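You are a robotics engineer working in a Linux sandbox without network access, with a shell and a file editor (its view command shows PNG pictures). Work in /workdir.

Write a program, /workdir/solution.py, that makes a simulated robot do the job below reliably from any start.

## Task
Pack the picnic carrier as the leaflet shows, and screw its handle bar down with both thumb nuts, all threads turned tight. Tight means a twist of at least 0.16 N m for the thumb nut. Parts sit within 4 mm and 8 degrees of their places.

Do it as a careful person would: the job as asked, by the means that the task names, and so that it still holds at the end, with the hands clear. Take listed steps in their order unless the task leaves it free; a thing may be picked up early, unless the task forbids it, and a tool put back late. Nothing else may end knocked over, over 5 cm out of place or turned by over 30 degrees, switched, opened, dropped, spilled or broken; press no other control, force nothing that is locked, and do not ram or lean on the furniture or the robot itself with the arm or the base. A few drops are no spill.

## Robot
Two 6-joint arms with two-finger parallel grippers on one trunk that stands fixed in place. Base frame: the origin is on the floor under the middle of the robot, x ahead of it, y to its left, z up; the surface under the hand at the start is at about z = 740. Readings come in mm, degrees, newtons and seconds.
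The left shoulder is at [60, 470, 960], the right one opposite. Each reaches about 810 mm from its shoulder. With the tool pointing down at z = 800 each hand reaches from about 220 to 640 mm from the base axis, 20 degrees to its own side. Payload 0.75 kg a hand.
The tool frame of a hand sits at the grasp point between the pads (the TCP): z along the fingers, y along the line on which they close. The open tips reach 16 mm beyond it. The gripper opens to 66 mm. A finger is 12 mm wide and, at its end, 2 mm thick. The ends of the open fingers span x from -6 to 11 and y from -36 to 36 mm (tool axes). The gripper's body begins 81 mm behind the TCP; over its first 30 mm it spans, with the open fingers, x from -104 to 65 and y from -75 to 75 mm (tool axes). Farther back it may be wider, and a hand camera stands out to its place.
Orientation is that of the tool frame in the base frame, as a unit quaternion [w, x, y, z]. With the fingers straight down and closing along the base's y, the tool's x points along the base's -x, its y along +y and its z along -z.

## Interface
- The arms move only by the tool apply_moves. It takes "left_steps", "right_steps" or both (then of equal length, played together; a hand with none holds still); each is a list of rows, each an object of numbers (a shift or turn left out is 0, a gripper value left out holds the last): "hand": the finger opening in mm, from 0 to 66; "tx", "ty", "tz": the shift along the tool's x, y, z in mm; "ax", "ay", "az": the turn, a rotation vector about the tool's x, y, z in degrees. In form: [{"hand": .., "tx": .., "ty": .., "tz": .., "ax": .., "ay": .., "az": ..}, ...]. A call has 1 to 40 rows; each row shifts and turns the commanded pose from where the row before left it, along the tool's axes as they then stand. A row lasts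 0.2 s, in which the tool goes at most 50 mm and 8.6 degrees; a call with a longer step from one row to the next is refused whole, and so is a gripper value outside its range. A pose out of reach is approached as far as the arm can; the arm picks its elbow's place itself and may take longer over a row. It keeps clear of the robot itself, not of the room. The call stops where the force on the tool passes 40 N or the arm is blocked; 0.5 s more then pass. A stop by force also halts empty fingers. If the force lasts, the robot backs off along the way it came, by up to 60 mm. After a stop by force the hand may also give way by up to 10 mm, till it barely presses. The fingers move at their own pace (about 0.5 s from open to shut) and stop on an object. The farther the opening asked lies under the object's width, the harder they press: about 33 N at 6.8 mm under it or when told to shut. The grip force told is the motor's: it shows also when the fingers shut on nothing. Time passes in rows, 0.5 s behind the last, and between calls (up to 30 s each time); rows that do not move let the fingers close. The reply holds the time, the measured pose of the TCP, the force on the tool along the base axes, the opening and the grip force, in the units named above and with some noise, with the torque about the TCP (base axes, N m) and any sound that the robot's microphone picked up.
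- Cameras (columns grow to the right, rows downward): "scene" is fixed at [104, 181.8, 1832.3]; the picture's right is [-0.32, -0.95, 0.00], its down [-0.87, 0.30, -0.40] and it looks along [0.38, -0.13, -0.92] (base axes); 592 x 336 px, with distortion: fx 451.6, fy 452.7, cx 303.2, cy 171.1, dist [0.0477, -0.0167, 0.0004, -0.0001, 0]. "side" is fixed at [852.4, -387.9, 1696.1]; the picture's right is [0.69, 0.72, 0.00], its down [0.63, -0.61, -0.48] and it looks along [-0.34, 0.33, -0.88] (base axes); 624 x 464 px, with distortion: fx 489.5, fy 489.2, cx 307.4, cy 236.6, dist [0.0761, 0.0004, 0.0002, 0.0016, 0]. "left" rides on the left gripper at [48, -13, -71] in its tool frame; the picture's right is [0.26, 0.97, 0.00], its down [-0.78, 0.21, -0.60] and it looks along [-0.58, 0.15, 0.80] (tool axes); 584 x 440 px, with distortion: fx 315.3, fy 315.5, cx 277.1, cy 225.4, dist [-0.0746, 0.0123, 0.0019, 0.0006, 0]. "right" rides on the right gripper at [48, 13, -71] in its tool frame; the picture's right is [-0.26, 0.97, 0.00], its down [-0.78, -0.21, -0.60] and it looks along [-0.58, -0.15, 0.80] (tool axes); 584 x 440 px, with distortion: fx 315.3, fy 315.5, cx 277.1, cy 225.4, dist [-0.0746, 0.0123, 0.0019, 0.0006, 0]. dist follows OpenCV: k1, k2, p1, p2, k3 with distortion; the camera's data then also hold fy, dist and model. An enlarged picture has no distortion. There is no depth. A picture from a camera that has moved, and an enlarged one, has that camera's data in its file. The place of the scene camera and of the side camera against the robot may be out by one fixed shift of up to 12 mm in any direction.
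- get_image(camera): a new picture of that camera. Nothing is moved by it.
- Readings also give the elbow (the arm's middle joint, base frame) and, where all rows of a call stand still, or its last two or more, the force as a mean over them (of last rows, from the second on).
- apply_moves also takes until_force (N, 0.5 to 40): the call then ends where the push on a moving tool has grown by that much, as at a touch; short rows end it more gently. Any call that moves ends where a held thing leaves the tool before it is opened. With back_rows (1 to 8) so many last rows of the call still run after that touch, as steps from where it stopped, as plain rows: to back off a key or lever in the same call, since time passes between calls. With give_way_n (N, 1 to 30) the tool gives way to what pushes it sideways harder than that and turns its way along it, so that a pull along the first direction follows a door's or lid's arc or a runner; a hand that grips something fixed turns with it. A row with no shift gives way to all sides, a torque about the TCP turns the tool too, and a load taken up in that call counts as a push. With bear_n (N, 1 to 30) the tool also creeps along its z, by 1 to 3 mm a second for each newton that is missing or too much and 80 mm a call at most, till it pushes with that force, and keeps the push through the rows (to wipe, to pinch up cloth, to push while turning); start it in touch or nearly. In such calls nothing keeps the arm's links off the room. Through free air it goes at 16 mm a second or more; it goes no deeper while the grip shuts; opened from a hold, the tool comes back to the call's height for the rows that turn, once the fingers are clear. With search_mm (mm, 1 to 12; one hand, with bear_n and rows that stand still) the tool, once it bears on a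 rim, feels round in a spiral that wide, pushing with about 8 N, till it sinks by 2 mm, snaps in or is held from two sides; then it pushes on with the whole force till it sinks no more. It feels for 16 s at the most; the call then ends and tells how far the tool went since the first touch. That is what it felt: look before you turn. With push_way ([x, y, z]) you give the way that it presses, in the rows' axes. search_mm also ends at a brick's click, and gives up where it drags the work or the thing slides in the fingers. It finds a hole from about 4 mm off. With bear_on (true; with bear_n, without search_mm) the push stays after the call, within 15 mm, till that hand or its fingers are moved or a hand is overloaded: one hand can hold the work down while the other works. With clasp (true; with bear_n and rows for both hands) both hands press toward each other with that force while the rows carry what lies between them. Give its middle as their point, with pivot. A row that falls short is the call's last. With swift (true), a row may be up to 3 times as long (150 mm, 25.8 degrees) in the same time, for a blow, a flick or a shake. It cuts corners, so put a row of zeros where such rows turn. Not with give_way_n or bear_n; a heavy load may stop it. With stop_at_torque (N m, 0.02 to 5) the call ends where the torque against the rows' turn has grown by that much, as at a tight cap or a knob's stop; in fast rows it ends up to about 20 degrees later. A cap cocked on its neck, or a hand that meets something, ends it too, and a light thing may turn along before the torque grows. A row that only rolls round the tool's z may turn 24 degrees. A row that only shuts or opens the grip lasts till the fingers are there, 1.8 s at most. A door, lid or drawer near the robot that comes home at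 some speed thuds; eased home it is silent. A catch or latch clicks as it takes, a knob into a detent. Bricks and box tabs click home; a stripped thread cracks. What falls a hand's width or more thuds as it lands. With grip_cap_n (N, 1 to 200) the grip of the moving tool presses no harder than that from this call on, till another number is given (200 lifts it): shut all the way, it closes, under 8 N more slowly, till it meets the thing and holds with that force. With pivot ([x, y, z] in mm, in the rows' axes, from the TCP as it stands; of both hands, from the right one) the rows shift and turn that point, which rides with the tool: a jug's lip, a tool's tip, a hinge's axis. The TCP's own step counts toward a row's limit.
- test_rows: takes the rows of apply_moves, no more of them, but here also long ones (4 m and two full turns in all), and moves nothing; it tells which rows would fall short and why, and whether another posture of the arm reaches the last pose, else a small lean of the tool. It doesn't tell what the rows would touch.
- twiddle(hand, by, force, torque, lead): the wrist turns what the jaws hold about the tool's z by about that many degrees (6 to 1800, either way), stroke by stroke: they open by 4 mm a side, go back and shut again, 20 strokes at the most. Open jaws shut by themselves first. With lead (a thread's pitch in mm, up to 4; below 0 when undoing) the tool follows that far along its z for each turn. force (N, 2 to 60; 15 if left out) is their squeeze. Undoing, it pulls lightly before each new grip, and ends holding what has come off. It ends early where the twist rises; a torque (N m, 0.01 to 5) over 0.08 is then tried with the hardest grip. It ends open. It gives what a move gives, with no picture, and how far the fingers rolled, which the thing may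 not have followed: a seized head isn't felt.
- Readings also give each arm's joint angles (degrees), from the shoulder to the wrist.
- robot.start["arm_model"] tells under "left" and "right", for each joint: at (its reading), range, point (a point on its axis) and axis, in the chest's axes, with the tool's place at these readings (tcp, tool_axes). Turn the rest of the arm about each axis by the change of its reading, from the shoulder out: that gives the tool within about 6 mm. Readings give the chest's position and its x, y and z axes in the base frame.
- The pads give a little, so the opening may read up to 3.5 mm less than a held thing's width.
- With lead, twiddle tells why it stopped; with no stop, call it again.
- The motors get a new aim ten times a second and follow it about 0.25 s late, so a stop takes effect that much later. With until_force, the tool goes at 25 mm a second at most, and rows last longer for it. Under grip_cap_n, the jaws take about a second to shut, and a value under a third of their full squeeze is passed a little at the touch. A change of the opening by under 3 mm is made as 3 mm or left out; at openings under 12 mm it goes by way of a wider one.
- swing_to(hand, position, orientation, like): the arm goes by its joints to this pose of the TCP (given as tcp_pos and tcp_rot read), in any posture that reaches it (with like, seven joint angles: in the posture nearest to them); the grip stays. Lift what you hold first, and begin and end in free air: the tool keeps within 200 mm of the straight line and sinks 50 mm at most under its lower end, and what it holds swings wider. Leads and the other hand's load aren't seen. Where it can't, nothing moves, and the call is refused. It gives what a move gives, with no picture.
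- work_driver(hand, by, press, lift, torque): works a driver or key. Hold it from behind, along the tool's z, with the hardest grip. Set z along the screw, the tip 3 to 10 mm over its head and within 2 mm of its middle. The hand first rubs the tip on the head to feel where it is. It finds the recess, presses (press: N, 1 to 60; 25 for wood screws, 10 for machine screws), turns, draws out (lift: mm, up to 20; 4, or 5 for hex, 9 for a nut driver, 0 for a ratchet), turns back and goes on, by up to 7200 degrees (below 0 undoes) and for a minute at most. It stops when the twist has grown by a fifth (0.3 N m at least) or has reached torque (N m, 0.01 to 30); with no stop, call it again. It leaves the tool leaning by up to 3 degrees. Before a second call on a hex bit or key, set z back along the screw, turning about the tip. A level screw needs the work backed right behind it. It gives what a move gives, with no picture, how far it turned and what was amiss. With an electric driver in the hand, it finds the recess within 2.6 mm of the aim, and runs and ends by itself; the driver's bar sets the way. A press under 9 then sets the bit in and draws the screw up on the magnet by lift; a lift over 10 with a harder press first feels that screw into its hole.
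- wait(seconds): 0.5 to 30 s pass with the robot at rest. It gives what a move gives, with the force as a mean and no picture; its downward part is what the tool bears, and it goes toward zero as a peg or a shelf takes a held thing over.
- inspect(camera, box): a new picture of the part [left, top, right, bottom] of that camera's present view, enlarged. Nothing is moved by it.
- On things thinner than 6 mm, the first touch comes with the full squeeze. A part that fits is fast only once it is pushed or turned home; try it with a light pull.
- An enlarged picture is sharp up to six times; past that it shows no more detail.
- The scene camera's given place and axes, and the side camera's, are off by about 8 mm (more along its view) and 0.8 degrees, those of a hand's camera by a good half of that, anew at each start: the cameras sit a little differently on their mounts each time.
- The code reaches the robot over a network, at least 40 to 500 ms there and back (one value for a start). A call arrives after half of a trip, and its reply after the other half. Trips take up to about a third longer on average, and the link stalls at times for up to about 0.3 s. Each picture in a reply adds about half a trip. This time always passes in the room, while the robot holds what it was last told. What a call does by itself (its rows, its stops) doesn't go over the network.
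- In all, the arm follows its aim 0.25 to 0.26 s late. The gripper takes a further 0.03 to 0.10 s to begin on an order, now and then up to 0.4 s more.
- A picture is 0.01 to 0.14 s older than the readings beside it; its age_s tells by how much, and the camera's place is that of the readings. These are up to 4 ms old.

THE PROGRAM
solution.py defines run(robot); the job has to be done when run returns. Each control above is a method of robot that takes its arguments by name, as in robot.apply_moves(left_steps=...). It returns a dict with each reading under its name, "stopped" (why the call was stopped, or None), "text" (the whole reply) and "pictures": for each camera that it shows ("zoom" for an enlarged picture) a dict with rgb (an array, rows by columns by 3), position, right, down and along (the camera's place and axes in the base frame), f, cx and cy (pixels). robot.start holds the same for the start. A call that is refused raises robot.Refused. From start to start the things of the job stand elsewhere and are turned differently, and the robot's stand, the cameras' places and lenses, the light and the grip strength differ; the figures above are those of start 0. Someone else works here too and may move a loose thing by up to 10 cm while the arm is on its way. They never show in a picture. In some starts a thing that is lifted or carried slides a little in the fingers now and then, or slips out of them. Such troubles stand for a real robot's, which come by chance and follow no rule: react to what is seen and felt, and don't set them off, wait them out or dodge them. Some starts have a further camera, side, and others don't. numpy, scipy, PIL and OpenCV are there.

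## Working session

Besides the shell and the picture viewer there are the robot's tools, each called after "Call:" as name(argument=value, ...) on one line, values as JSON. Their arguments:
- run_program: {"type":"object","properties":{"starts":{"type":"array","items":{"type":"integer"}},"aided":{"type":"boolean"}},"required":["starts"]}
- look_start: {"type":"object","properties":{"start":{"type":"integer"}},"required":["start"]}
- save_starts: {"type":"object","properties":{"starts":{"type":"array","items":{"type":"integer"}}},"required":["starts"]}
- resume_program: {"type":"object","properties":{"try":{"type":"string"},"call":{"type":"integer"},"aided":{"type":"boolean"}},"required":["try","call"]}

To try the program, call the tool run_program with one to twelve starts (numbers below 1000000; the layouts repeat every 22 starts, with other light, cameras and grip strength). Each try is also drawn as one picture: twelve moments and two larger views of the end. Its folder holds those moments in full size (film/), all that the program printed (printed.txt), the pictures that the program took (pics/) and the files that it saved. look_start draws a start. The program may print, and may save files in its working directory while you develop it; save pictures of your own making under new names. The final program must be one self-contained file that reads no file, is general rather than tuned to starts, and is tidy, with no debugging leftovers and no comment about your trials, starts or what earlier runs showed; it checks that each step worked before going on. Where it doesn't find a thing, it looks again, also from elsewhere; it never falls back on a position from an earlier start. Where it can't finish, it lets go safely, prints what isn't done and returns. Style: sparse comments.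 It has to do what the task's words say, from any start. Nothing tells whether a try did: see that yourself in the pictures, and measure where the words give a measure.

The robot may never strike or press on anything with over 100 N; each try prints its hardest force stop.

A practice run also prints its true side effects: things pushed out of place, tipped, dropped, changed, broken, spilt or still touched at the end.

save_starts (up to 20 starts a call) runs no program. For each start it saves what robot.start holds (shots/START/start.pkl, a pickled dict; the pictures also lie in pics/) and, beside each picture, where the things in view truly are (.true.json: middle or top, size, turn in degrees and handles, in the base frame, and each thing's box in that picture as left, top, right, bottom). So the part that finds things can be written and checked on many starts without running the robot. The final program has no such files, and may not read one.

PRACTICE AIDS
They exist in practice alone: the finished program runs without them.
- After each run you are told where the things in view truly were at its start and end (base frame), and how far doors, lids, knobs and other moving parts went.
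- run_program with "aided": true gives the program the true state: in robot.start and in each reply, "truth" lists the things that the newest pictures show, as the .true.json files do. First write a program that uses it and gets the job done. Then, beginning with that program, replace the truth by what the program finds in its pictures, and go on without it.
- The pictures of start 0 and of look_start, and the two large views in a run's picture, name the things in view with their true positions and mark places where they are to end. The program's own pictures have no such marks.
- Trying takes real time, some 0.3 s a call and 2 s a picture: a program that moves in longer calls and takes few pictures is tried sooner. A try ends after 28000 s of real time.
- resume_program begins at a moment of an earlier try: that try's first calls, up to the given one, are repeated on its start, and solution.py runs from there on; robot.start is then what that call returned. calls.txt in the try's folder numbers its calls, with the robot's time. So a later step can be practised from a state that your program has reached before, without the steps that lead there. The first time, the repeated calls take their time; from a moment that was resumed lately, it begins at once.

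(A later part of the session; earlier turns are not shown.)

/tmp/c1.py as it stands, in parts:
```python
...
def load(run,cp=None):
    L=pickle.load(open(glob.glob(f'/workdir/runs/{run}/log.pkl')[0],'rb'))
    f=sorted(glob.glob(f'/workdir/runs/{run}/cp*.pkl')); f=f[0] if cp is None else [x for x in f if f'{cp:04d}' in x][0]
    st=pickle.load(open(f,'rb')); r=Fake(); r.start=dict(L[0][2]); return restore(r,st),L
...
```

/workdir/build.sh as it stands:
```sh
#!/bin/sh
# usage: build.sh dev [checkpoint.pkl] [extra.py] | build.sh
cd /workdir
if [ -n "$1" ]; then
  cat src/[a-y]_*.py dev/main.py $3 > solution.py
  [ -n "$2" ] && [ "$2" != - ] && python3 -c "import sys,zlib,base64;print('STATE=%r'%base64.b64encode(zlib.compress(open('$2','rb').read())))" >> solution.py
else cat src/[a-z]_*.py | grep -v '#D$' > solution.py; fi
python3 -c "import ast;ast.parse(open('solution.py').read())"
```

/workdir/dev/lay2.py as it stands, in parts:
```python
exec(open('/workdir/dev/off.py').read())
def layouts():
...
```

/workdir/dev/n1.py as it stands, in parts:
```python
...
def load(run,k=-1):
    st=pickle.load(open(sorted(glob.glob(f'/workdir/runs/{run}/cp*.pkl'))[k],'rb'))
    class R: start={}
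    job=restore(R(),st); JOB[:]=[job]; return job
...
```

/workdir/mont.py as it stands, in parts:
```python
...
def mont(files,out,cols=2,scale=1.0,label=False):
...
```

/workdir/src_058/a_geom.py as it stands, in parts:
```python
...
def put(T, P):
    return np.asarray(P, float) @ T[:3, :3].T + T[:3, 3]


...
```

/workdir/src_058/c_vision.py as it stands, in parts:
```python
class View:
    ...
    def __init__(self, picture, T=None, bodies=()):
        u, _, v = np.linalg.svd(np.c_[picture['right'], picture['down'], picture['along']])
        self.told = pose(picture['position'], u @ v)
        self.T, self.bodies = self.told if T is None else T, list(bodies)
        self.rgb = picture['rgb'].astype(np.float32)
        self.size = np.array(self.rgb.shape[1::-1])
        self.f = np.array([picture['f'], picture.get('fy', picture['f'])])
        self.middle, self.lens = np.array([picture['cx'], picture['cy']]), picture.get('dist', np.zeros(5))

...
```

Call:
run_program(starts=[130,131,132,133,134,135,136,137,138,139,140,141])

```text
start 130: the program ran to its end; ended at 1559 s after 877 calls; force stops 0; side effects: none; picture: runs/058_start130/film.png
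truly, at the start (base frame, mm): carrier frame middle [477.0, 70.0, 836.0], turned -90.0 degrees; green tier middle [683.0, 326.0, 763.0], turned -131.0 degrees; white tier middle [447.0, 483.0, 763.0], turned 43.0 degrees; pink tier middle [515.0, 308.0, 763.0], turned 89.0 degrees; cross divider middle [332.0, -196.0, 755.0], turned 135.0 degrees; tier lid middle [363.0, 305.0, 754.0], turned -15.0 degrees; sake flask middle [608.0, 138.0, 798.0], turned 143.0 degrees; sake cup middle [623.0, -5.0, 754.0], turned -8.0 degrees; sake flask middle [472.0, -292.0, 798.0], turned -5.0 degrees; sake cup middle [370.0, -368.0, 754.0], turned 127.0 degrees; spice shaker middle [519.0, -369.0, 780.0], turned -176.0 degrees; handle bar middle [620.0, -181.0, 765.0], turned 105.0 degrees; thumb nut middle [482.0, -114.0, 748.0], turned -173.0 degrees; thumb nut middle [435.0, -205.0, 748.0], turned -31.0 degrees
truly, at the end (base frame, mm): carrier frame middle [349.0, 2.0, 836.0], turned -89.0 degrees; green tier middle [348.0, 48.0, 778.0], turned -89.0 degrees; white tier middle [349.0, 49.0, 820.0], turned 1.0 degrees; pink tier middle [349.0, 49.0, 862.0], turned -89.0 degrees; cross divider middle [348.0, 48.0, 778.0], turned 91.0 degrees; tier lid middle [348.0, 49.0, 895.0], turned -89.0 degrees; sake flask middle [318.0, -45.0, 812.0], turned -171.0 degrees; sake cup middle [383.0, -45.0, 864.0], turned -126.0 degrees; sake flask middle [383.0, -44.0, 812.0], turned 173.0 degrees; sake cup middle [319.0, -45.0, 864.0], turned 83.0 degrees; spice shaker middle [351.0, -89.0, 794.0], turned 93.0 degrees; handle bar middle [349.0, 2.0, 938.0], turned 92.0 degrees; thumb nut middle [347.0, 121.0, 931.0], turned 75.0 degrees; thumb nut middle [352.0, -117.0, 931.0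], turned 152.0 degrees
Starting the step over: the bar slipped from the hand.
The carrier is packed and both nuts are tight.

start 131: the program ran to its end; ended at 2049 s after 1032 calls; force stops 0; side effects: none; picture: runs/058_start131/film.png
truly, at the start (base frame, mm): carrier frame middle [477.0, 70.0, 836.0], turned -90.0 degrees; green tier middle [573.0, 510.0, 763.0], turned -171.0 degrees; white tier middle [349.0, 496.0, 763.0], turned 147.0 degrees; pink tier middle [571.0, 333.0, 763.0], turned -71.0 degrees; cross divider middle [372.0, -134.0, 755.0], turned -93.0 degrees; tier lid middle [344.0, 305.0, 754.0], turned -105.0 degrees; sake flask middle [609.0, 51.0, 798.0], turned -49.0 degrees; sake cup middle [274.0, -115.0, 754.0], turned 136.0 degrees; sake flask middle [335.0, -18.0, 798.0], turned -31.0 degrees; sake cup middle [440.0, -285.0, 754.0], turned -164.0 degrees; spice shaker middle [738.0, -190.0, 780.0], turned 116.0 degrees; handle bar middle [659.0, -379.0, 765.0], turned -13.0 degrees; thumb nut middle [485.0, -378.0, 748.0], turned -166.0 degrees; thumb nut middle [616.0, -102.0, 748.0], turned -92.0 degrees
truly, at the end (base frame, mm): carrier frame middle [335.0, 63.0, 836.0], turned -91.0 degrees; green tier middle [335.0, 109.0, 778.0], turned 179.0 degrees; white tier middle [335.0, 109.0, 820.0], turned -91.0 degrees; pink tier middle [336.0, 108.0, 862.0], turned 179.0 degrees; cross divider middle [336.0, 108.0, 778.0], turned -91.0 degrees; tier lid middle [336.0, 109.0, 895.0], turned -91.0 degrees; sake flask middle [302.0, 16.0, 812.0], turned -114.0 degrees; sake cup middle [366.0, 14.0, 864.0], turned 149.0 degrees; sake flask middle [367.0, 15.0, 812.0], turned -168.0 degrees; sake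 cup middle [301.0, 18.0, 864.0], turned -74.0 degrees; spice shaker middle [333.0, -29.0, 794.0], turned -126.0 degrees; handle bar middle [334.0, 62.0, 938.0], turned 89.0 degrees; thumb nut middle [333.0, -56.0, 931.0], turned -3.0 degrees; thumb nut middle [337.0, 182.0, 931.0], turned 107.0 degrees
Starting the step over: the white tier slipped from the hand.
Starting the step over: the white tier slipped from the hand.
Starting the step over: the pink tier is no longer under the hand.
Starting the step over: the pink tier stands elsewhere.
The carrier is packed and both nuts are tight.

start 132: the program ran to its end; ended at 1716 s after 1044 calls; force stops 0; side effects: none; picture: runs/058_start132/film.png
truly, at the start (base frame, mm): carrier frame middle [502.0, 53.0, 836.0], turned -94.0 degrees; green tier middle [604.0, 469.0, 763.0], turned -87.0 degrees; white tier middle [440.0, 424.0, 763.0], turned 6.0 degrees; pink tier middle [591.0, 286.0, 763.0], turned 99.0 degrees; cross divider middle [347.0, -39.0, 755.0], turned -85.0 degrees; tier lid middle [442.0, 265.0, 754.0], turned -86.0 degrees; sake flask middle [632.0, -129.0, 798.0], turned -117.0 degrees; sake cup middle [663.0, -335.0, 754.0], turned 130.0 degrees; sake flask middle [658.0, -40.0, 798.0], turned 7.0 degrees; sake cup middle [360.0, -164.0, 754.0], turned 135.0 degrees; spice shaker middle [493.0, -141.0, 780.0], turned 19.0 degrees; handle bar middle [443.0, -394.0, 765.0], turned 28.0 degrees; thumb nut middle [288.0, -178.0, 748.0], turned -65.0 degrees; thumb nut middle [508.0, -239.0, 748.0], turned 47.0 degrees
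truly, at the end (base frame, mm): carrier frame middle [354.0, 4.0, 836.0], turned -90.0 degrees; green tier middle [354.0, 52.0, 778.0], turned 180.0 degrees; white tier middle [354.0, 51.0, 820.0], turned 89.0 degrees; pink tier middle [354.0, 51.0, 862.0], turned 90.0 degrees; cross divider middle [354.0, 52.0, 778.0], turned 90.0 degrees; tier lid middle [354.0, 51.0, 895.0], turned -90.0 degrees; sake flask middle [322.0, -42.0, 812.0], turned 167.0 degrees; sake cup middle [322.0, -44.0, 864.0], turned -171.0 degrees; sake flask middle [387.0, -43.0, 812.0], turned -98.0 degrees; sake cup middle [386.0, -43.0, 864.0], turned 14.0 degrees; spice shaker middle [354.0, -87.0, 794.0], turned -14.0 degrees; handle bar middle [355.0, 3.0, 938.0], turned 90.0 degrees; thumb nut middle [354.0, 123.0, 931.0], turned -97.0 degrees; thumb nut middle [354.0, -115.0, 931.0], turned -155.0 degrees
Starting the step over: the green tier slipped from the hand.
Starting the step over: the green tier is no longer under the hand.
Starting the step over: the green tier stands elsewhere.
Starting the step over: the shaker slipped from the hand.
The carrier is packed and both nuts are tight.

start 133: the program ran to its end; ended at 1433 s after 841 calls; force stops 0; side effects: none; picture: runs/058_start133/film.png
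truly, at the start (base frame, mm): carrier frame middle [431.0, 146.0, 836.0], turned 66.0 degrees; green tier middle [594.0, 617.0, 763.0], turned 42.0 degrees; white tier middle [335.0, 600.0, 763.0], turned -166.0 degrees; pink tier middle [600.0, 419.0, 763.0], turned -171.0 degrees; cross divider middle [330.0, -94.0, 755.0], turned 73.0 degrees; tier lid middle [431.0, 409.0, 754.0], turned -129.0 degrees; sake flask middle [624.0, 309.0, 798.0], turned 82.0 degrees; sake cup middle [595.0, 46.0, 754.0], turned -57.0 degrees; sake flask middle [503.0, -111.0, 798.0], turned 5.0 degrees; sake cup middle [607.0, 130.0, 754.0], turned -119.0 degrees; spice shaker middle [393.0, -350.0, 780.0], turned 159.0 degrees; handle bar middle [550.0, -233.0, 765.0], turned -4.0 degrees; thumb nut middle [517.0, -373.0, 748.0], turned -61.0 degrees; thumb nut middle [364.0, -216.0, 748.0], turned -22.0 degrees
truly, at the end (base frame, mm): carrier frame middle [337.0, 2.0, 836.0], turned 90.0 degrees; green tier middle [338.0, -45.0, 778.0], turned -90.0 degrees; white tier middle [338.0, -45.0, 820.0], turned -90.0 degrees; pink tier middle [337.0, -45.0, 862.0], turned 90.0 degrees; cross divider middle [338.0, -45.0, 778.0], turned 90.0 degrees; tier lid middle [337.0, -44.0, 895.0], turned -90.0 degrees; sake flask middle [370.0, 49.0, 812.0], turned 173.0 degrees; sake cup middle [370.0, 50.0, 864.0], turned 91.0 degrees; sake flask middle [304.0, 49.0, 812.0], turned 64.0 degrees; sake cup middle [305.0, 50.0, 864.0], turned -163.0 degrees; spice shaker middle [338.0, 93.0, 794.0], turned -161.0 degrees; handle bar middle [337.0, 3.0, 938.0], turned 90.0 degrees; thumb nut middle [338.0, 121.0, 931.0], turned -131.0 degrees; thumb nut middle [337.0, -117.0, 931.0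], turned 169.0 degrees
The carrier is packed and both nuts are tight.

start 134: the program ran to its end; ended at 1499 s after 874 calls; force stops 0; side effects: none; picture: runs/058_start134/film.png
truly, at the start (base frame, mm): carrier frame middle [558.0, -47.0, 836.0], turned -75.0 degrees; green tier middle [567.0, 411.0, 763.0], turned -151.0 degrees; white tier middle [347.0, 415.0, 763.0], turned -121.0 degrees; pink tier middle [578.0, 245.0, 763.0], turned -117.0 degrees; cross divider middle [339.0, -55.0, 755.0], turned 126.0 degrees; tier lid middle [340.0, 123.0, 754.0], turned 149.0 degrees; sake flask middle [362.0, -381.0, 798.0], turned -117.0 degrees; sake cup middle [553.0, -357.0, 754.0], turned -96.0 degrees; sake flask middle [556.0, -270.0, 798.0], turned 98.0 degrees; sake cup middle [739.0, -293.0, 754.0], turned -169.0 degrees; spice shaker middle [291.0, -349.0, 780.0], turned 46.0 degrees; handle bar middle [440.0, -533.0, 765.0], turned -152.0 degrees; thumb nut middle [359.0, -216.0, 748.0], turned 91.0 degrees; thumb nut middle [410.0, -166.0, 748.0], turned -168.0 degrees
truly, at the end (base frame, mm): carrier frame middle [350.0, -105.0, 836.0], turned -75.0 degrees; green tier middle [338.0, -59.0, 778.0], turned 106.0 degrees; white tier middle [337.0, -59.0, 820.0], turned 106.0 degrees; pink tier middle [338.0, -59.0, 862.0], turned -165.0 degrees; cross divider middle [337.0, -58.0, 778.0], turned 106.0 degrees; tier lid middle [338.0, -59.0, 895.0], turned 105.0 degrees; sake flask middle [394.0, -142.0, 812.0], turned -101.0 degrees; sake cup middle [331.0, -159.0, 864.0], turned -65.0 degrees; sake flask middle [330.0, -159.0, 812.0], turned 114.0 degrees; sake cup middle [395.0, -142.0, 864.0], turned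 178.0 degrees; spice shaker middle [375.0, -192.0, 794.0], turned -84.0 degrees; handle bar middle [350.0, -106.0, 938.0], turned -75.0 degrees; thumb nut middle [319.0, 10.0, 931.0], turned -86.0 degrees; thumb nut middle [382.0, -219.0, 931.0], turned 18.0 degrees
Starting the step over: the divider is no longer under the hand.
Starting the step over: the divider stands elsewhere.
The carrier is packed and both nuts are tight.

start 135: the program ran to its end; ended at 1627 s after 905 calls; force stops 0; side effects: none; picture: runs/058_start135/film.png
truly, at the start (base frame, mm): carrier frame middle [499.0, 38.0, 836.0], turned 146.0 degrees; green tier middle [624.0, 478.0, 763.0], turned -38.0 degrees; white tier middle [428.0, 435.0, 763.0], turned -133.0 degrees; pink tier middle [557.0, 278.0, 763.0], turned -95.0 degrees; cross divider middle [549.0, -266.0, 755.0], turned 99.0 degrees; tier lid middle [372.0, 271.0, 754.0], turned -172.0 degrees; sake flask middle [322.0, -172.0, 798.0], turned 1.0 degrees; sake cup middle [372.0, -297.0, 754.0], turned 139.0 degrees; sake flask middle [388.0, -205.0, 798.0], turned 78.0 degrees; sake cup middle [455.0, -372.0, 754.0], turned -2.0 degrees; spice shaker middle [604.0, -400.0, 780.0], turned 96.0 degrees; handle bar middle [700.0, -341.0, 765.0], turned 70.0 degrees; thumb nut middle [637.0, -131.0, 748.0], turned -117.0 degrees; thumb nut middle [518.0, -130.0, 748.0], turned 90.0 degrees
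truly, at the end (base frame, mm): carrier frame middle [396.0, 16.0, 836.0], turned -106.0 degrees; green tier middle [409.0, 61.0, 778.0], turned -16.0 degrees; white tier middle [410.0, 61.0, 820.0], turned 164.0 degrees; pink tier middle [409.0, 61.0, 862.0], turned 164.0 degrees; cross divider middle [409.0, 61.0, 778.0], turned 164.0 degrees; tier lid middle [410.0, 62.0, 895.0], turned 164.0 degrees; sake flask middle [351.0, -20.0, 812.0], turned -45.0 degrees; sake cup middle [352.0, -20.0, 864.0], turned 64.0 degrees; sake flask middle [414.0, -39.0, 812.0], turned 16.0 degrees; sake cup middle [414.0, -40.0, 864.0], turned -33.0 degrees; spice shaker middle [371.0, -72.0, 794.0], turned -11.0 degrees; handle bar middle [395.0, 15.0, 938.0], turned 74.0 degrees; thumb nut middle [430.0, 130.0, 931.0], turned 9.0 degrees; thumb nut middle [363.0, -99.0, 931.0], turned -82.0 degrees
The carrier is packed and both nuts are tight.

start 136: the program ran to its end; ended at 1321 s after 793 calls; force stops 0; side effects: none; picture: runs/058_start136/film.png
truly, at the start (base frame, mm): carrier frame middle [394.0, -10.0, 836.0], turned 178.0 degrees; green tier middle [578.0, 336.0, 763.0], turned 119.0 degrees; white tier middle [361.0, 351.0, 763.0], turned 35.0 degrees; pink tier middle [531.0, 172.0, 763.0], turned 93.0 degrees; cross divider middle [314.0, -342.0, 755.0], turned 9.0 degrees; tier lid middle [331.0, 170.0, 754.0], turned 143.0 degrees; sake flask middle [561.0, -200.0, 798.0], turned -141.0 degrees; sake cup middle [588.0, -22.0, 754.0], turned 172.0 degrees; sake flask middle [325.0, -183.0, 798.0], turned 71.0 degrees; sake cup middle [440.0, -249.0, 754.0], turned -87.0 degrees; spice shaker middle [407.0, -350.0, 780.0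], turned 17.0 degrees; handle bar middle [496.0, -519.0, 765.0], turned -52.0 degrees; thumb nut middle [419.0, -157.0, 748.0], turned -6.0 degrees; thumb nut middle [242.0, -136.0, 748.0], turned -60.0 degrees
truly, at the end (base frame, mm): carrier frame middle [359.0, -51.0, 836.0], turned 147.0 degrees; green tier middle [399.0, -77.0, 778.0], turned 57.0 degrees; white tier middle [399.0, -77.0, 820.0], turned -123.0 degrees; pink tier middle [399.0, -77.0, 862.0], turned 57.0 degrees; cross divider middle [399.0, -76.0, 778.0], turned 148.0 degrees; tier lid middle [398.0, -76.0, 895.0], turned -123.0 degrees; sake flask middle [338.0, 1.0, 812.0], turned 37.0 degrees; sake cup middle [338.0, 3.0, 864.0], turned 145.0 degrees; sake flask middle [302.0, -55.0, 812.0], turned -97.0 degrees; sake cup middle [302.0, -54.0, 864.0], turned -61.0 degrees; spice shaker middle [282.0, -2.0, 794.0], turned 147.0 degrees; handle bar middle [360.0, -52.0, 938.0], turned 148.0 degrees; thumb nut middle [259.0, 13.0, 931.0], turned -4.0 degrees; thumb nut middle [460.0, -116.0, 931.0], turned 116.0 degrees
The carrier is packed and both nuts are tight.

start 137: the program ran to its end; ended at 2008 s after 1177 calls; force stops 0; side effects: none; picture: runs/058_start137/film.png
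truly, at the start (base frame, mm): carrier frame middle [463.0, 0.0, 836.0], turned 104.0 degrees; green tier middle [680.0, 508.0, 763.0], turned -36.0 degrees; white tier middle [358.0, 448.0, 763.0], turned 28.0 degrees; pink tier middle [664.0, 265.0, 763.0], turned -120.0 degrees; cross divider middle [308.0, -252.0, 755.0], turned -3.0 degrees; tier lid middle [351.0, 265.0, 754.0], turned 148.0 degrees; sake flask middle [480.0, -191.0, 798.0], turned -116.0 degrees; sake cup middle [637.0, -122.0, 754.0], turned -180.0 degrees; sake flask middle [529.0, -286.0, 798.0], turned 6.0 degrees; sake cup middle [291.0, -39.0, 754.0], turned 113.0 degrees; spice shaker middle [397.0, -193.0, 780.0], turned 43.0 degrees; handle bar middle [550.0, -394.0, 765.0], turned 7.0 degrees; thumb nut middle [421.0, -319.0, 748.0], turned 103.0 degrees; thumb nut middle [593.0, -188.0, 748.0], turned 105.0 degrees
truly, at the end (base frame, mm): carrier frame middle [357.0, 2.0, 836.0], turned -76.0 degrees; green tier middle [346.0, 48.0, 778.0], turned 15.0 degrees; white tier middle [346.0, 47.0, 820.0], turned 14.0 degrees; pink tier middle [346.0, 47.0, 862.0], turned -76.0 degrees; cross divider middle [346.0, 47.0, 778.0], turned -75.0 degrees; tier lid middle [345.0, 47.0, 895.0], turned 104.0 degrees; sake flask middle [336.0, -51.0, 812.0], turned -131.0 degrees; sake cup middle [402.0, -36.0, 864.0], turned 74.0 degrees; sake flask middle [400.0, -37.0, 812.0], turned -175.0 degrees; sake cup middle [336.0, -51.0, 864.0], turned 75.0 degrees; spice shaker middle [379.0, -85.0, 794.0], turned -63.0 degrees; handle bar middle [356.0, 1.0, 938.0], turned 104.0 degrees; thumb nut middle [327.0, 117.0, 931.0], turned 170.0 degrees; thumb nut middle [386.0, -113.0, 931.0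], turned 13.0 degrees
Starting the step over: the green tier does not sit right.
Starting the step over: the divider has slid too far in the fingers.
Starting the step over: the pink tier stands elsewhere.
Starting the step over: the cup stands elsewhere.
Starting the step over: the bar slipped from the hand.
The carrier is packed and both nuts are tight.

start 138: the program ran to its end; ended at 1500 s after 901 calls; force stops 0; side effects: none; picture: runs/058_start138/film.png
truly, at the start (base frame, mm): carrier frame middle [478.0, 117.0, 836.0], turned -5.0 degrees; green tier middle [529.0, 479.0, 763.0], turned -43.0 degrees; white tier middle [354.0, 501.0, 763.0], turned 160.0 degrees; pink tier middle [518.0, 304.0, 763.0], turned 172.0 degrees; cross divider middle [321.0, -155.0, 755.0], turned 12.0 degrees; tier lid middle [325.0, 284.0, 754.0], turned -178.0 degrees; sake flask middle [323.0, -274.0, 798.0], turned 48.0 degrees; sake cup middle [419.0, -14.0, 754.0], turned -155.0 degrees; sake flask middle [554.0, -142.0, 798.0], turned 115.0 degrees; sake cup middle [674.0, -248.0, 754.0], turned 140.0 degrees; spice shaker middle [429.0, -129.0, 780.0], turned -116.0 degrees; handle bar middle [413.0, -363.0, 765.0], turned 178.0 degrees; thumb nut middle [500.0, -14.0, 748.0], turned 145.0 degrees; thumb nut middle [603.0, -51.0, 748.0], turned 161.0 degrees
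truly, at the end (base frame, mm): carrier frame middle [382.0, 1.0, 836.0], turned -61.0 degrees; green tier middle [360.0, 42.0, 778.0], turned -61.0 degrees; white tier middle [360.0, 42.0, 820.0], turned 118.0 degrees; pink tier middle [359.0, 42.0, 862.0], turned 29.0 degrees; cross divider middle [360.0, 42.0, 778.0], turned -152.0 degrees; tier lid middle [359.0, 41.0, 895.0], turned -151.0 degrees; sake flask middle [376.0, -56.0, 812.0], turned 31.0 degrees; sake cup middle [374.0, -56.0, 864.0], turned -153.0 degrees; sake flask middle [432.0, -25.0, 812.0], turned -66.0 degrees; sake cup middle [432.0, -25.0, 864.0], turned -100.0 degrees; spice shaker middle [426.0, -79.0, 794.0], turned 153.0 degrees; handle bar middle [382.0, -1.0, 938.0], turned 119.0 degrees; thumb nut middle [439.0, -104.0, 931.0], turned -60.0 degrees; thumb nut middle [325.0, 105.0, 931.0], turned 160.0 degrees
Starting the step over: the lid slipped from the hand.
The carrier is packed and both nuts are tight.

start 139: the program ran to its end; ended at 1649 s after 997 calls; force stops 0; side effects: none; picture: runs/058_start139/film.png
truly, at the start (base frame, mm): carrier frame middle [516.0, 6.0, 836.0], turned -25.0 degrees; green tier middle [638.0, 462.0, 763.0], turned -98.0 degrees; white tier middle [463.0, 460.0, 763.0], turned -122.0 degrees; pink tier middle [630.0, 238.0, 763.0], turned -61.0 degrees; cross divider middle [412.0, -224.0, 755.0], turned -87.0 degrees; tier lid middle [393.0, 217.0, 754.0], turned -151.0 degrees; sake flask middle [322.0, -213.0, 798.0], turned 2.0 degrees; sake cup middle [563.0, -153.0, 754.0], turned 97.0 degrees; sake flask middle [631.0, -284.0, 798.0], turned 50.0 degrees; sake cup middle [479.0, -333.0, 754.0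], turned -173.0 degrees; spice shaker middle [678.0, -142.0, 780.0], turned -116.0 degrees; handle bar middle [579.0, -480.0, 765.0], turned 150.0 degrees; thumb nut middle [508.0, -263.0, 748.0], turned -126.0 degrees; thumb nut middle [334.0, -66.0, 748.0], turned -108.0 degrees
truly, at the end (base frame, mm): carrier frame middle [357.0, 24.0, 836.0], turned -88.0 degrees; green tier middle [355.0, 71.0, 778.0], turned 3.0 degrees; white tier middle [355.0, 70.0, 820.0], turned -87.0 degrees; pink tier middle [356.0, 70.0, 862.0], turned 3.0 degrees; cross divider middle [355.0, 72.0, 778.0], turned -177.0 degrees; tier lid middle [356.0, 71.0, 895.0], turned -177.0 degrees; sake flask middle [392.0, -22.0, 812.0], turned 79.0 degrees; sake cup middle [391.0, -22.0, 864.0], turned -171.0 degrees; sake flask middle [326.0, -25.0, 812.0], turned -20.0 degrees; sake cup middle [327.0, -26.0, 864.0], turned -90.0 degrees; handle bar middle [357.0, 24.0, 938.0], turned -87.0 degrees; thumb nut middle [362.0, -95.0, 931.0], turned 9.0 degrees; thumb nut middle [353.0, 143.0, 931.0], turned -7.0 degrees
Starting the step over: the pink tier is no longer under the hand.
Starting the step over: the pink tier stands elsewhere.
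Starting the step over: the flask slipped from the hand.
Starting the step over: the nut slipped from the hand.
The carrier is packed and both nuts are tight.

start 140: the program ran to its end; ended at 1797 s after 917 calls; force stops 0; side effects: none; picture: runs/058_start140/film.png
truly, at the start (base frame, mm): carrier frame middle [446.0, 42.0, 836.0], turned 89.0 degrees; green tier middle [667.0, 529.0, 763.0], turned -108.0 degrees; white tier middle [450.0, 500.0, 763.0], turned -103.0 degrees; pink tier middle [579.0, 289.0, 763.0], turned 146.0 degrees; cross divider middle [323.0, -161.0, 755.0], turned 80.0 degrees; tier lid middle [362.0, 341.0, 754.0], turned -76.0 degrees; sake flask middle [725.0, -229.0, 798.0], turned -57.0 degrees; sake cup middle [325.0, 169.0, 754.0], turned 38.0 degrees; sake flask middle [594.0, -213.0, 798.0], turned -74.0 degrees; sake cup middle [474.0, -181.0, 754.0], turned -41.0 degrees; spice shaker middle [560.0, -116.0, 780.0], turned 132.0 degrees; handle bar middle [473.0, -379.0, 765.0], turned 70.0 degrees; thumb nut middle [584.0, -34.0, 748.0], turned 72.0 degrees; thumb nut middle [308.0, -57.0, 748.0], turned 35.0 degrees
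truly, at the end (base frame, mm): carrier frame middle [340.0, -35.0, 836.0], turned 91.0 degrees; green tier middle [341.0, -83.0, 778.0], turned -179.0 degrees; white tier middle [341.0, -83.0, 820.0], turned 1.0 degrees; pink tier middle [341.0, -83.0, 862.0], turned 91.0 degrees; cross divider middle [341.0, -83.0, 778.0], turned 2.0 degrees; tier lid middle [341.0, -82.0, 895.0], turned -179.0 degrees; sake flask middle [306.0, 12.0, 812.0], turned 4.0 degrees; sake cup middle [371.0, 13.0, 864.0], turned -31.0 degrees; sake flask middle [371.0, 12.0, 812.0], turned -27.0 degrees; sake cup middle [306.0, 11.0, 864.0], turned -39.0 degrees; spice shaker middle [337.0, 56.0, 794.0], turned 179.0 degrees; handle bar middle [340.0, -36.0, 938.0], turned 91.0 degrees; thumb nut middle [342.0, -154.0, 931.0], turned -143.0 degrees; thumb nut middle [337.0, 84.0, 931.0], turned -48.0 degrees
The carrier is packed and both nuts are tight.

start 141: the program ran to its end; ended at 1730 s after 976 calls; force stops 0; side effects: none; picture: runs/058_start141/film.png
truly, at the start (base frame, mm): carrier frame middle [468.0, 184.0, 836.0], turned -178.0 degrees; green tier middle [661.0, 520.0, 763.0], turned 0.0 degrees; white tier middle [418.0, 502.0, 763.0], turned -137.0 degrees; pink tier middle [612.0, 355.0, 763.0], turned 9.0 degrees; cross divider middle [440.0, -86.0, 755.0], turned -128.0 degrees; tier lid middle [427.0, 333.0, 754.0], turned -87.0 degrees; sake flask middle [353.0, 31.0, 798.0], turned -128.0 degrees; sake cup middle [583.0, -11.0, 754.0], turned 52.0 degrees; sake flask middle [566.0, -168.0, 798.0], turned -95.0 degrees; sake cup middle [384.0, -291.0, 754.0], turned -80.0 degrees; spice shaker middle [487.0, 41.0, 780.0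], turned 90.0 degrees; handle bar middle [576.0, -303.0, 765.0], turned -158.0 degrees; thumb nut middle [636.0, 92.0, 748.0], turned 79.0 degrees; thumb nut middle [629.0, -138.0, 748.0], turned -77.0 degrees
truly, at the end (base frame, mm): carrier frame middle [385.0, -24.0, 836.0], turned -91.0 degrees; green tier middle [386.0, 24.0, 778.0], turned -1.0 degrees; white tier middle [387.0, 23.0, 820.0], turned 179.0 degrees; pink tier middle [387.0, 23.0, 862.0], turned -1.0 degrees; cross divider middle [386.0, 23.0, 778.0], turned -1.0 degrees; tier lid middle [387.0, 23.0, 895.0], turned -1.0 degrees; sake flask middle [351.0, -69.0, 812.0], turned -114.0 degrees; sake cup middle [352.0, -68.0, 864.0], turned -90.0 degrees; sake flask middle [416.0, -71.0, 812.0], turned 24.0 degrees; sake cup middle [417.0, -71.0, 864.0], turned -3.0 degrees; spice shaker middle [384.0, -114.0, 794.0], turned -32.0 degrees; handle bar middle [386.0, -24.0, 938.0], turned -92.0 degrees; thumb nut middle [388.0, 95.0, 931.0], turned -156.0 degrees; thumb nut middle [382.0, -143.0, 931.0], turned -85.0 degrees
The carrier is packed and both nuts are tight.
```

View /workdir/runs/058_start139/film.png

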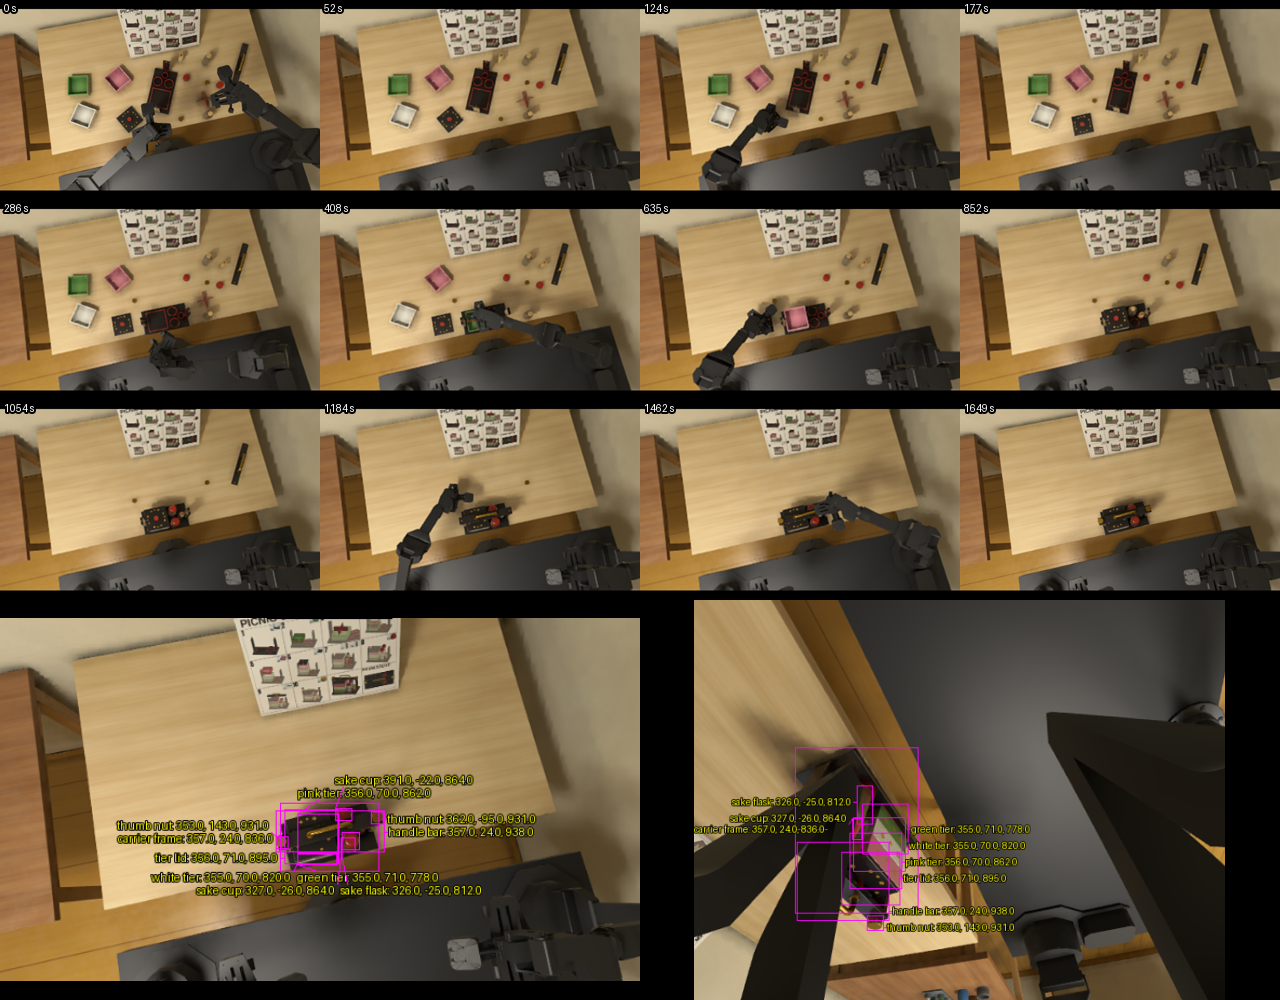

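```bash
cd /workdir; ls runs/058_start139 runs/058_start139/film; ls runs/058_start139/pics | tail -8; grep -v '^Starting' /tmp/mix1.txt | awk '{print $4}' | sort | uniq -c; grep -v '^Starting' /tmp/mix1.txt | grep -v ' ok'; ls pics | head; cat mont.py
```

```text
runs/058_start139:
calls.txt
film
film.png
pics
printed.txt
solution.py

runs/058_start139/film:
00_0s.png
01_52s.png
02_124s.png
03_177s.png
04_286s.png
05_408s.png
06_635s.png
07_852s.png
08_1054s.png
09_1184s.png
10_1462s.png
11_1649s.png
959_right.json
959_right.png
968_right.json
968_right.png
977_right.json
977_right.png
990_right.json
990_right.png
    109 ok
import sys,cv2,numpy as np
def mont(files,out,cols=2,scale=1.0,label=False):
    ims=[cv2.imread(f) if isinstance(f,str) else f for f in files]
    ims=[cv2.resize(i,None,fx=scale,fy=scale,interpolation=cv2.INTER_AREA if scale<1 else cv2.INTER_CUBIC) for i in ims]
    h=max(i.shape[0] for i in ims); w=max(i.shape[1] for i in ims)
    rows=(len(ims)+cols-1)//cols
    o=np.zeros((rows*h,cols*w,3),np.uint8)
    for k,i in enumerate(ims):
        if label and isinstance(files[k],str):
            cv2.putText(i,files[k][-28:],(3,12),0,0.45,(0,255,255),1)
        o[k//cols*h:k//cols*h+i.shape[0],k%cols*w:k%cols*w+i.shape[1]]=i
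    cv2.imwrite(out,o)
if __name__=='__main__':
    mont(sys.argv[4:],sys.argv[1],int(sys.argv[2]),float(sys.argv[3]),True)
```

```bash
cd /workdir && ls runs/058_start139/pics/*.png | tail -42 | awk 'NR%7==0' | xargs python3 mont.py /tmp/m.png 3 0.9; for s in 130 131 132 133 134 135 136 137 138 139 140 141; do ls runs/058_start$s/pics/ | grep png | head -3 | tr '\n' ' '; echo; done | head -3
```

```text
000_left.png 000_right.png 000_scene.png 
000_left.png 000_right.png 000_scene.png 
000_left.png 000_right.png 000_scene.png 
```

View /tmp/m.png

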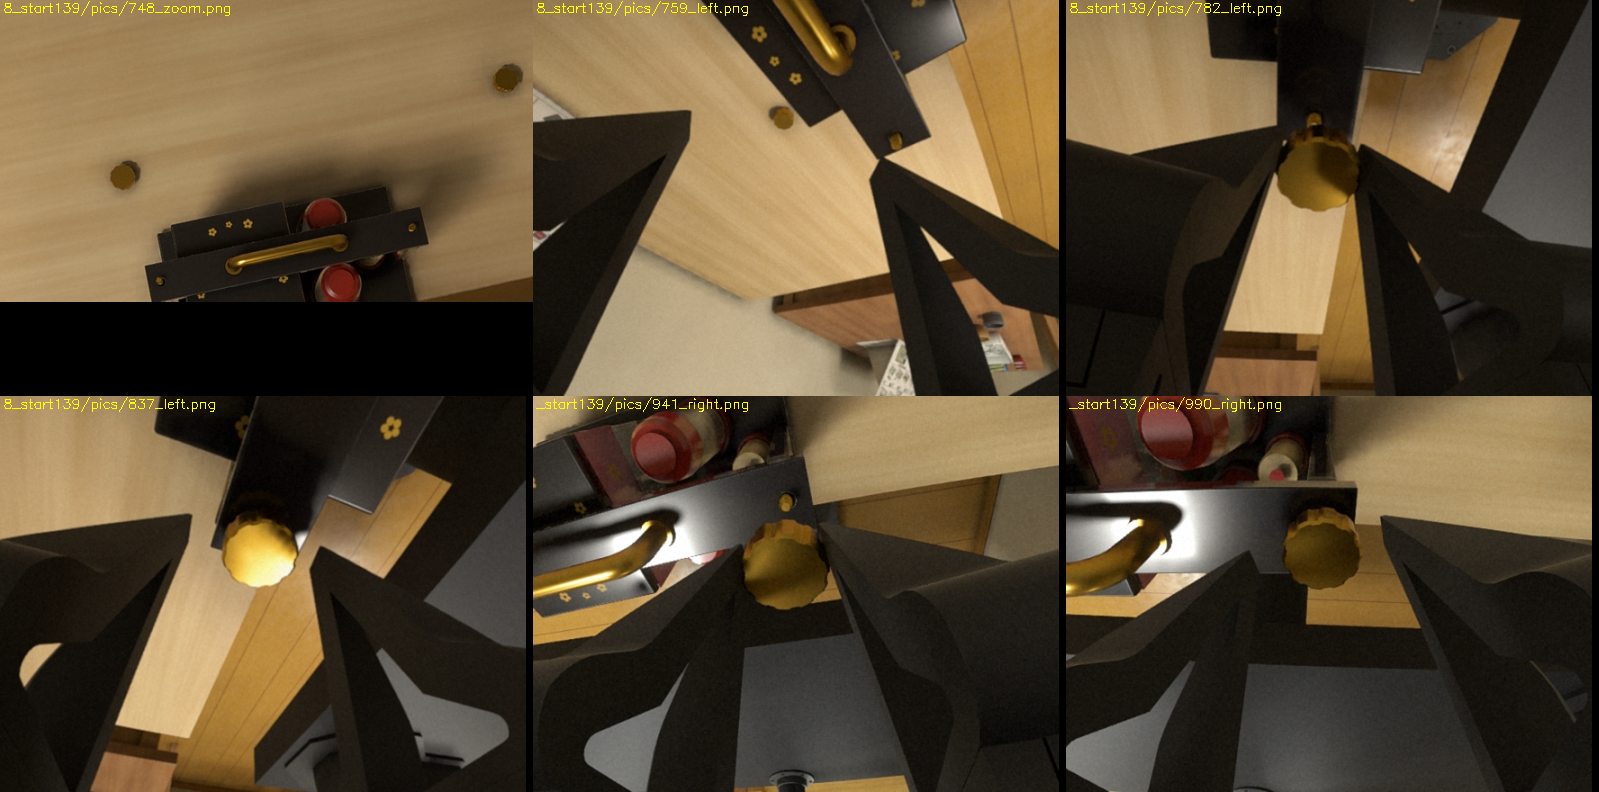

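```bash
cd /workdir && cat > /tmp/lf.py <<'E'
exec(open('/workdir/dev/off.py').read())
ims=[]
for r in sorted(glob.glob('/workdir/runs/053_*'))+sorted(glob.glob('/workdir/runs/052_*'))+sorted(glob.glob('/workdir/runs/051_*'))+sorted(glob.glob('/workdir/runs/057_*')):
    cps=sorted(glob.glob(r+'/cp*.pkl'))
    if not cps: continue
    st=pickle.load(open(cps[0],'rb')); T=st['things'][1]['T']
    n=int(r.split('start')[1])
    if any(m==n%22 for m,_ in ims): continue
    best=None
    for f in sorted(glob.glob(r+'/pics/0[0-6]*.json')):
        if 'true' in f: continue
        j=json.load(open(f))
        if not any(k in f for k in('zoom','scene','side')): continue
        im=cv2.imread(f.replace('.json','.png'))
        try: R=np.array([j['right'],j['down'],j['along']]); p=np.array(j['position']); ff=j.get('f',j.get('fx'))
        except KeyError: print(j.keys()); raise
        C=put(T,np.array([[100,220,0],[100,-220,0],[-100,-220,0],[-100,220,0.]]))
        c=(C-p)@R.T; u=c[:,:2]/c[:,2:]*ff+[j['cx'],j['cy']]
        H=cv2.getPerspectiveTransform(u.astype('f4'),np.float32([[0,0],[440,0],[440,200],[0,200]]))
        m=cv2.warpPerspective(np.ones(im.shape[:2],'f4'),H,(440,200)).mean()
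        sc=m**4*cv2.contourArea(u.astype('f4'))**.5
        if best is None or sc>best[0]: best=sc,cv2.warpPerspective(im,H,(440,200),flags=cv2.INTER_CUBIC)
    cv2.putText(best[1],str(n%22),(2,14),0,.5,(0,0,255),2); ims.append((n%22,best[1]))
mont([i for _,i in sorted(ims,key=lambda a:a[0])],'/tmp/m.png',4)
E
python3 /tmp/lf.py; grep -n "leaflet" src/b_parts.py
```

```text
104:    'leaflet': Shape([Block([(y + d, x, z) for x in (-210, 210) for y, z in ((-96.5, 0), (56.5, 265)) for d in (0, 1)])],
167:    'leaflet': {'paper': [(-97 + 153 * s, x, 265 * s) for s in (0.03, 0.3, 0.6, 0.85) for x in (-203, -105, 105, 203)]},
171:# The leaflet's steps: the parts and their seats in the frame's axes.
```

View /tmp/m.png

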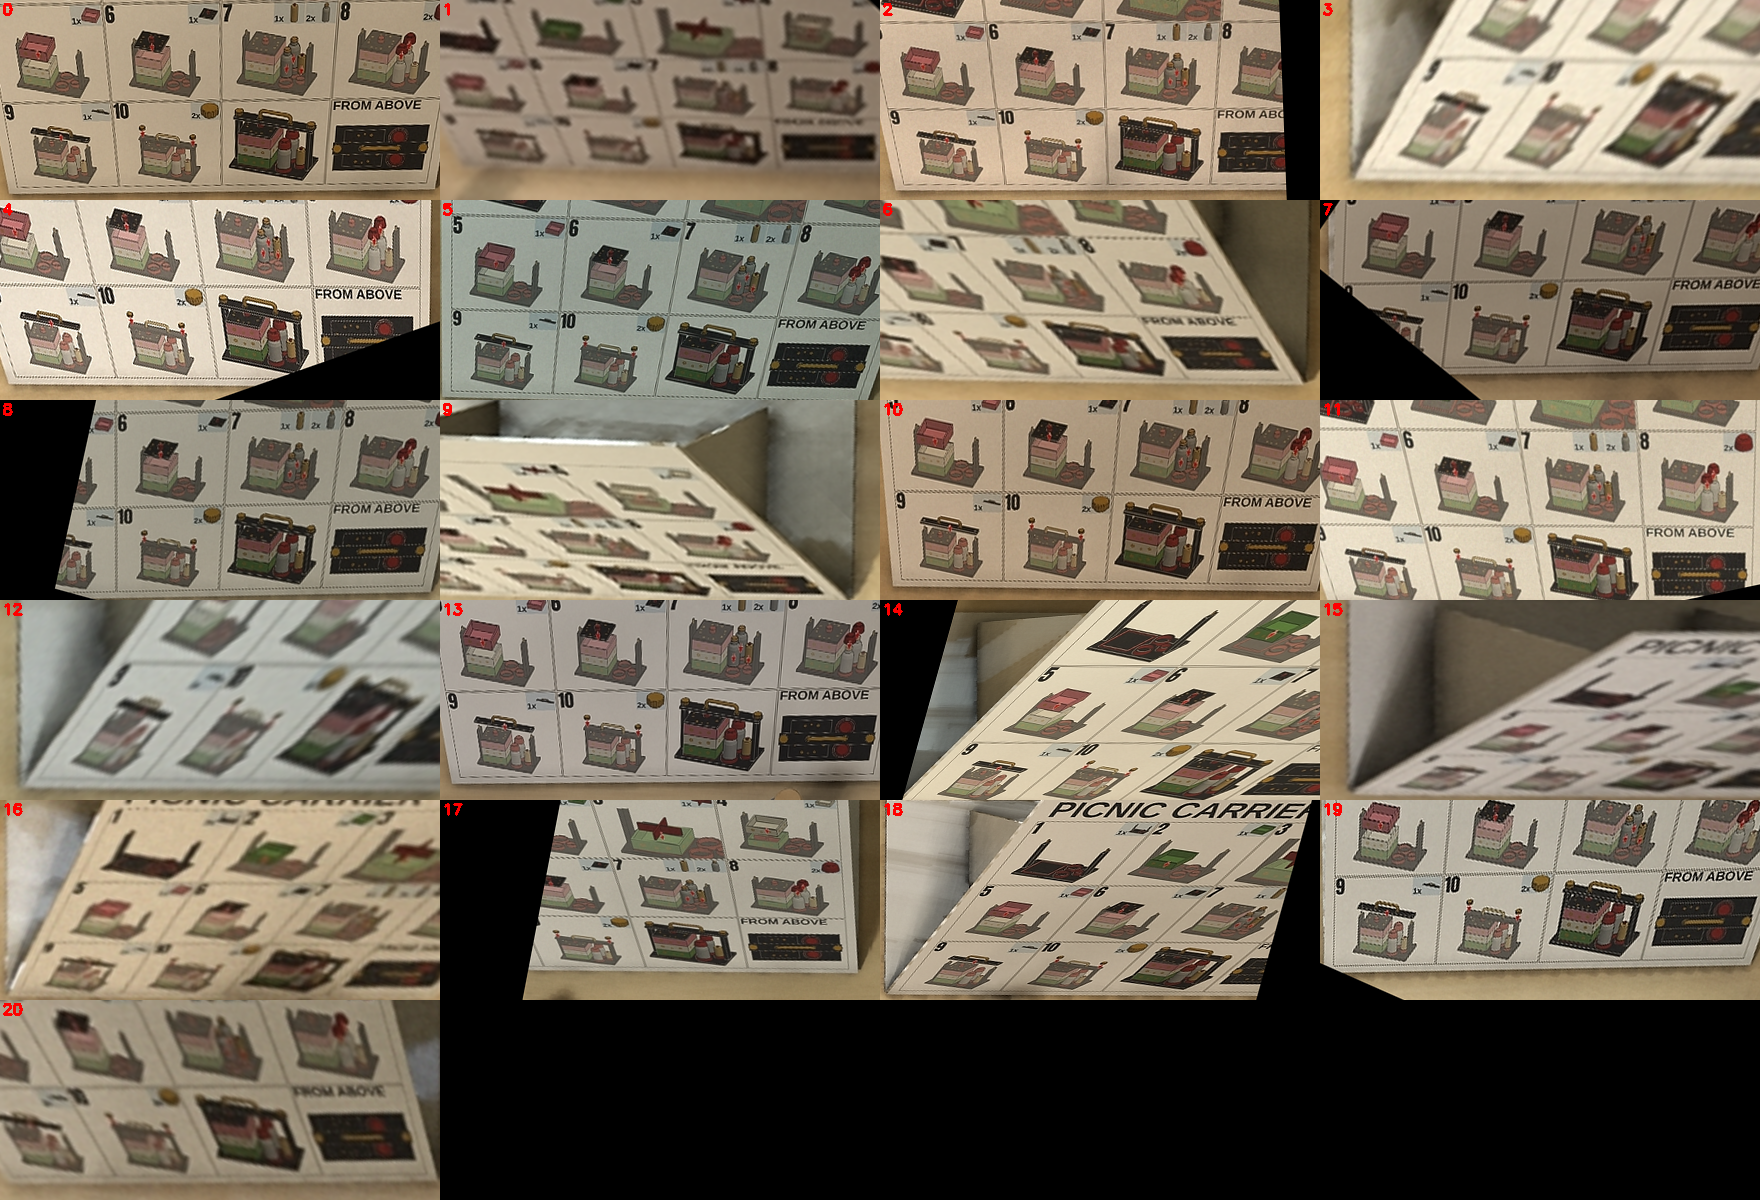

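```bash
cd /workdir && pkill -f mix.py; ./build.sh dev && (nohup python3 dev/mix.py "range(2000,2300)" 0.03 0.04 > /tmp/mix2.txt 2>&1 &) ; df -h /workdir | tail -1; du -sh runs
```

```text
/dev/vda        252G   18G   65G  22% /
15G	runs
```

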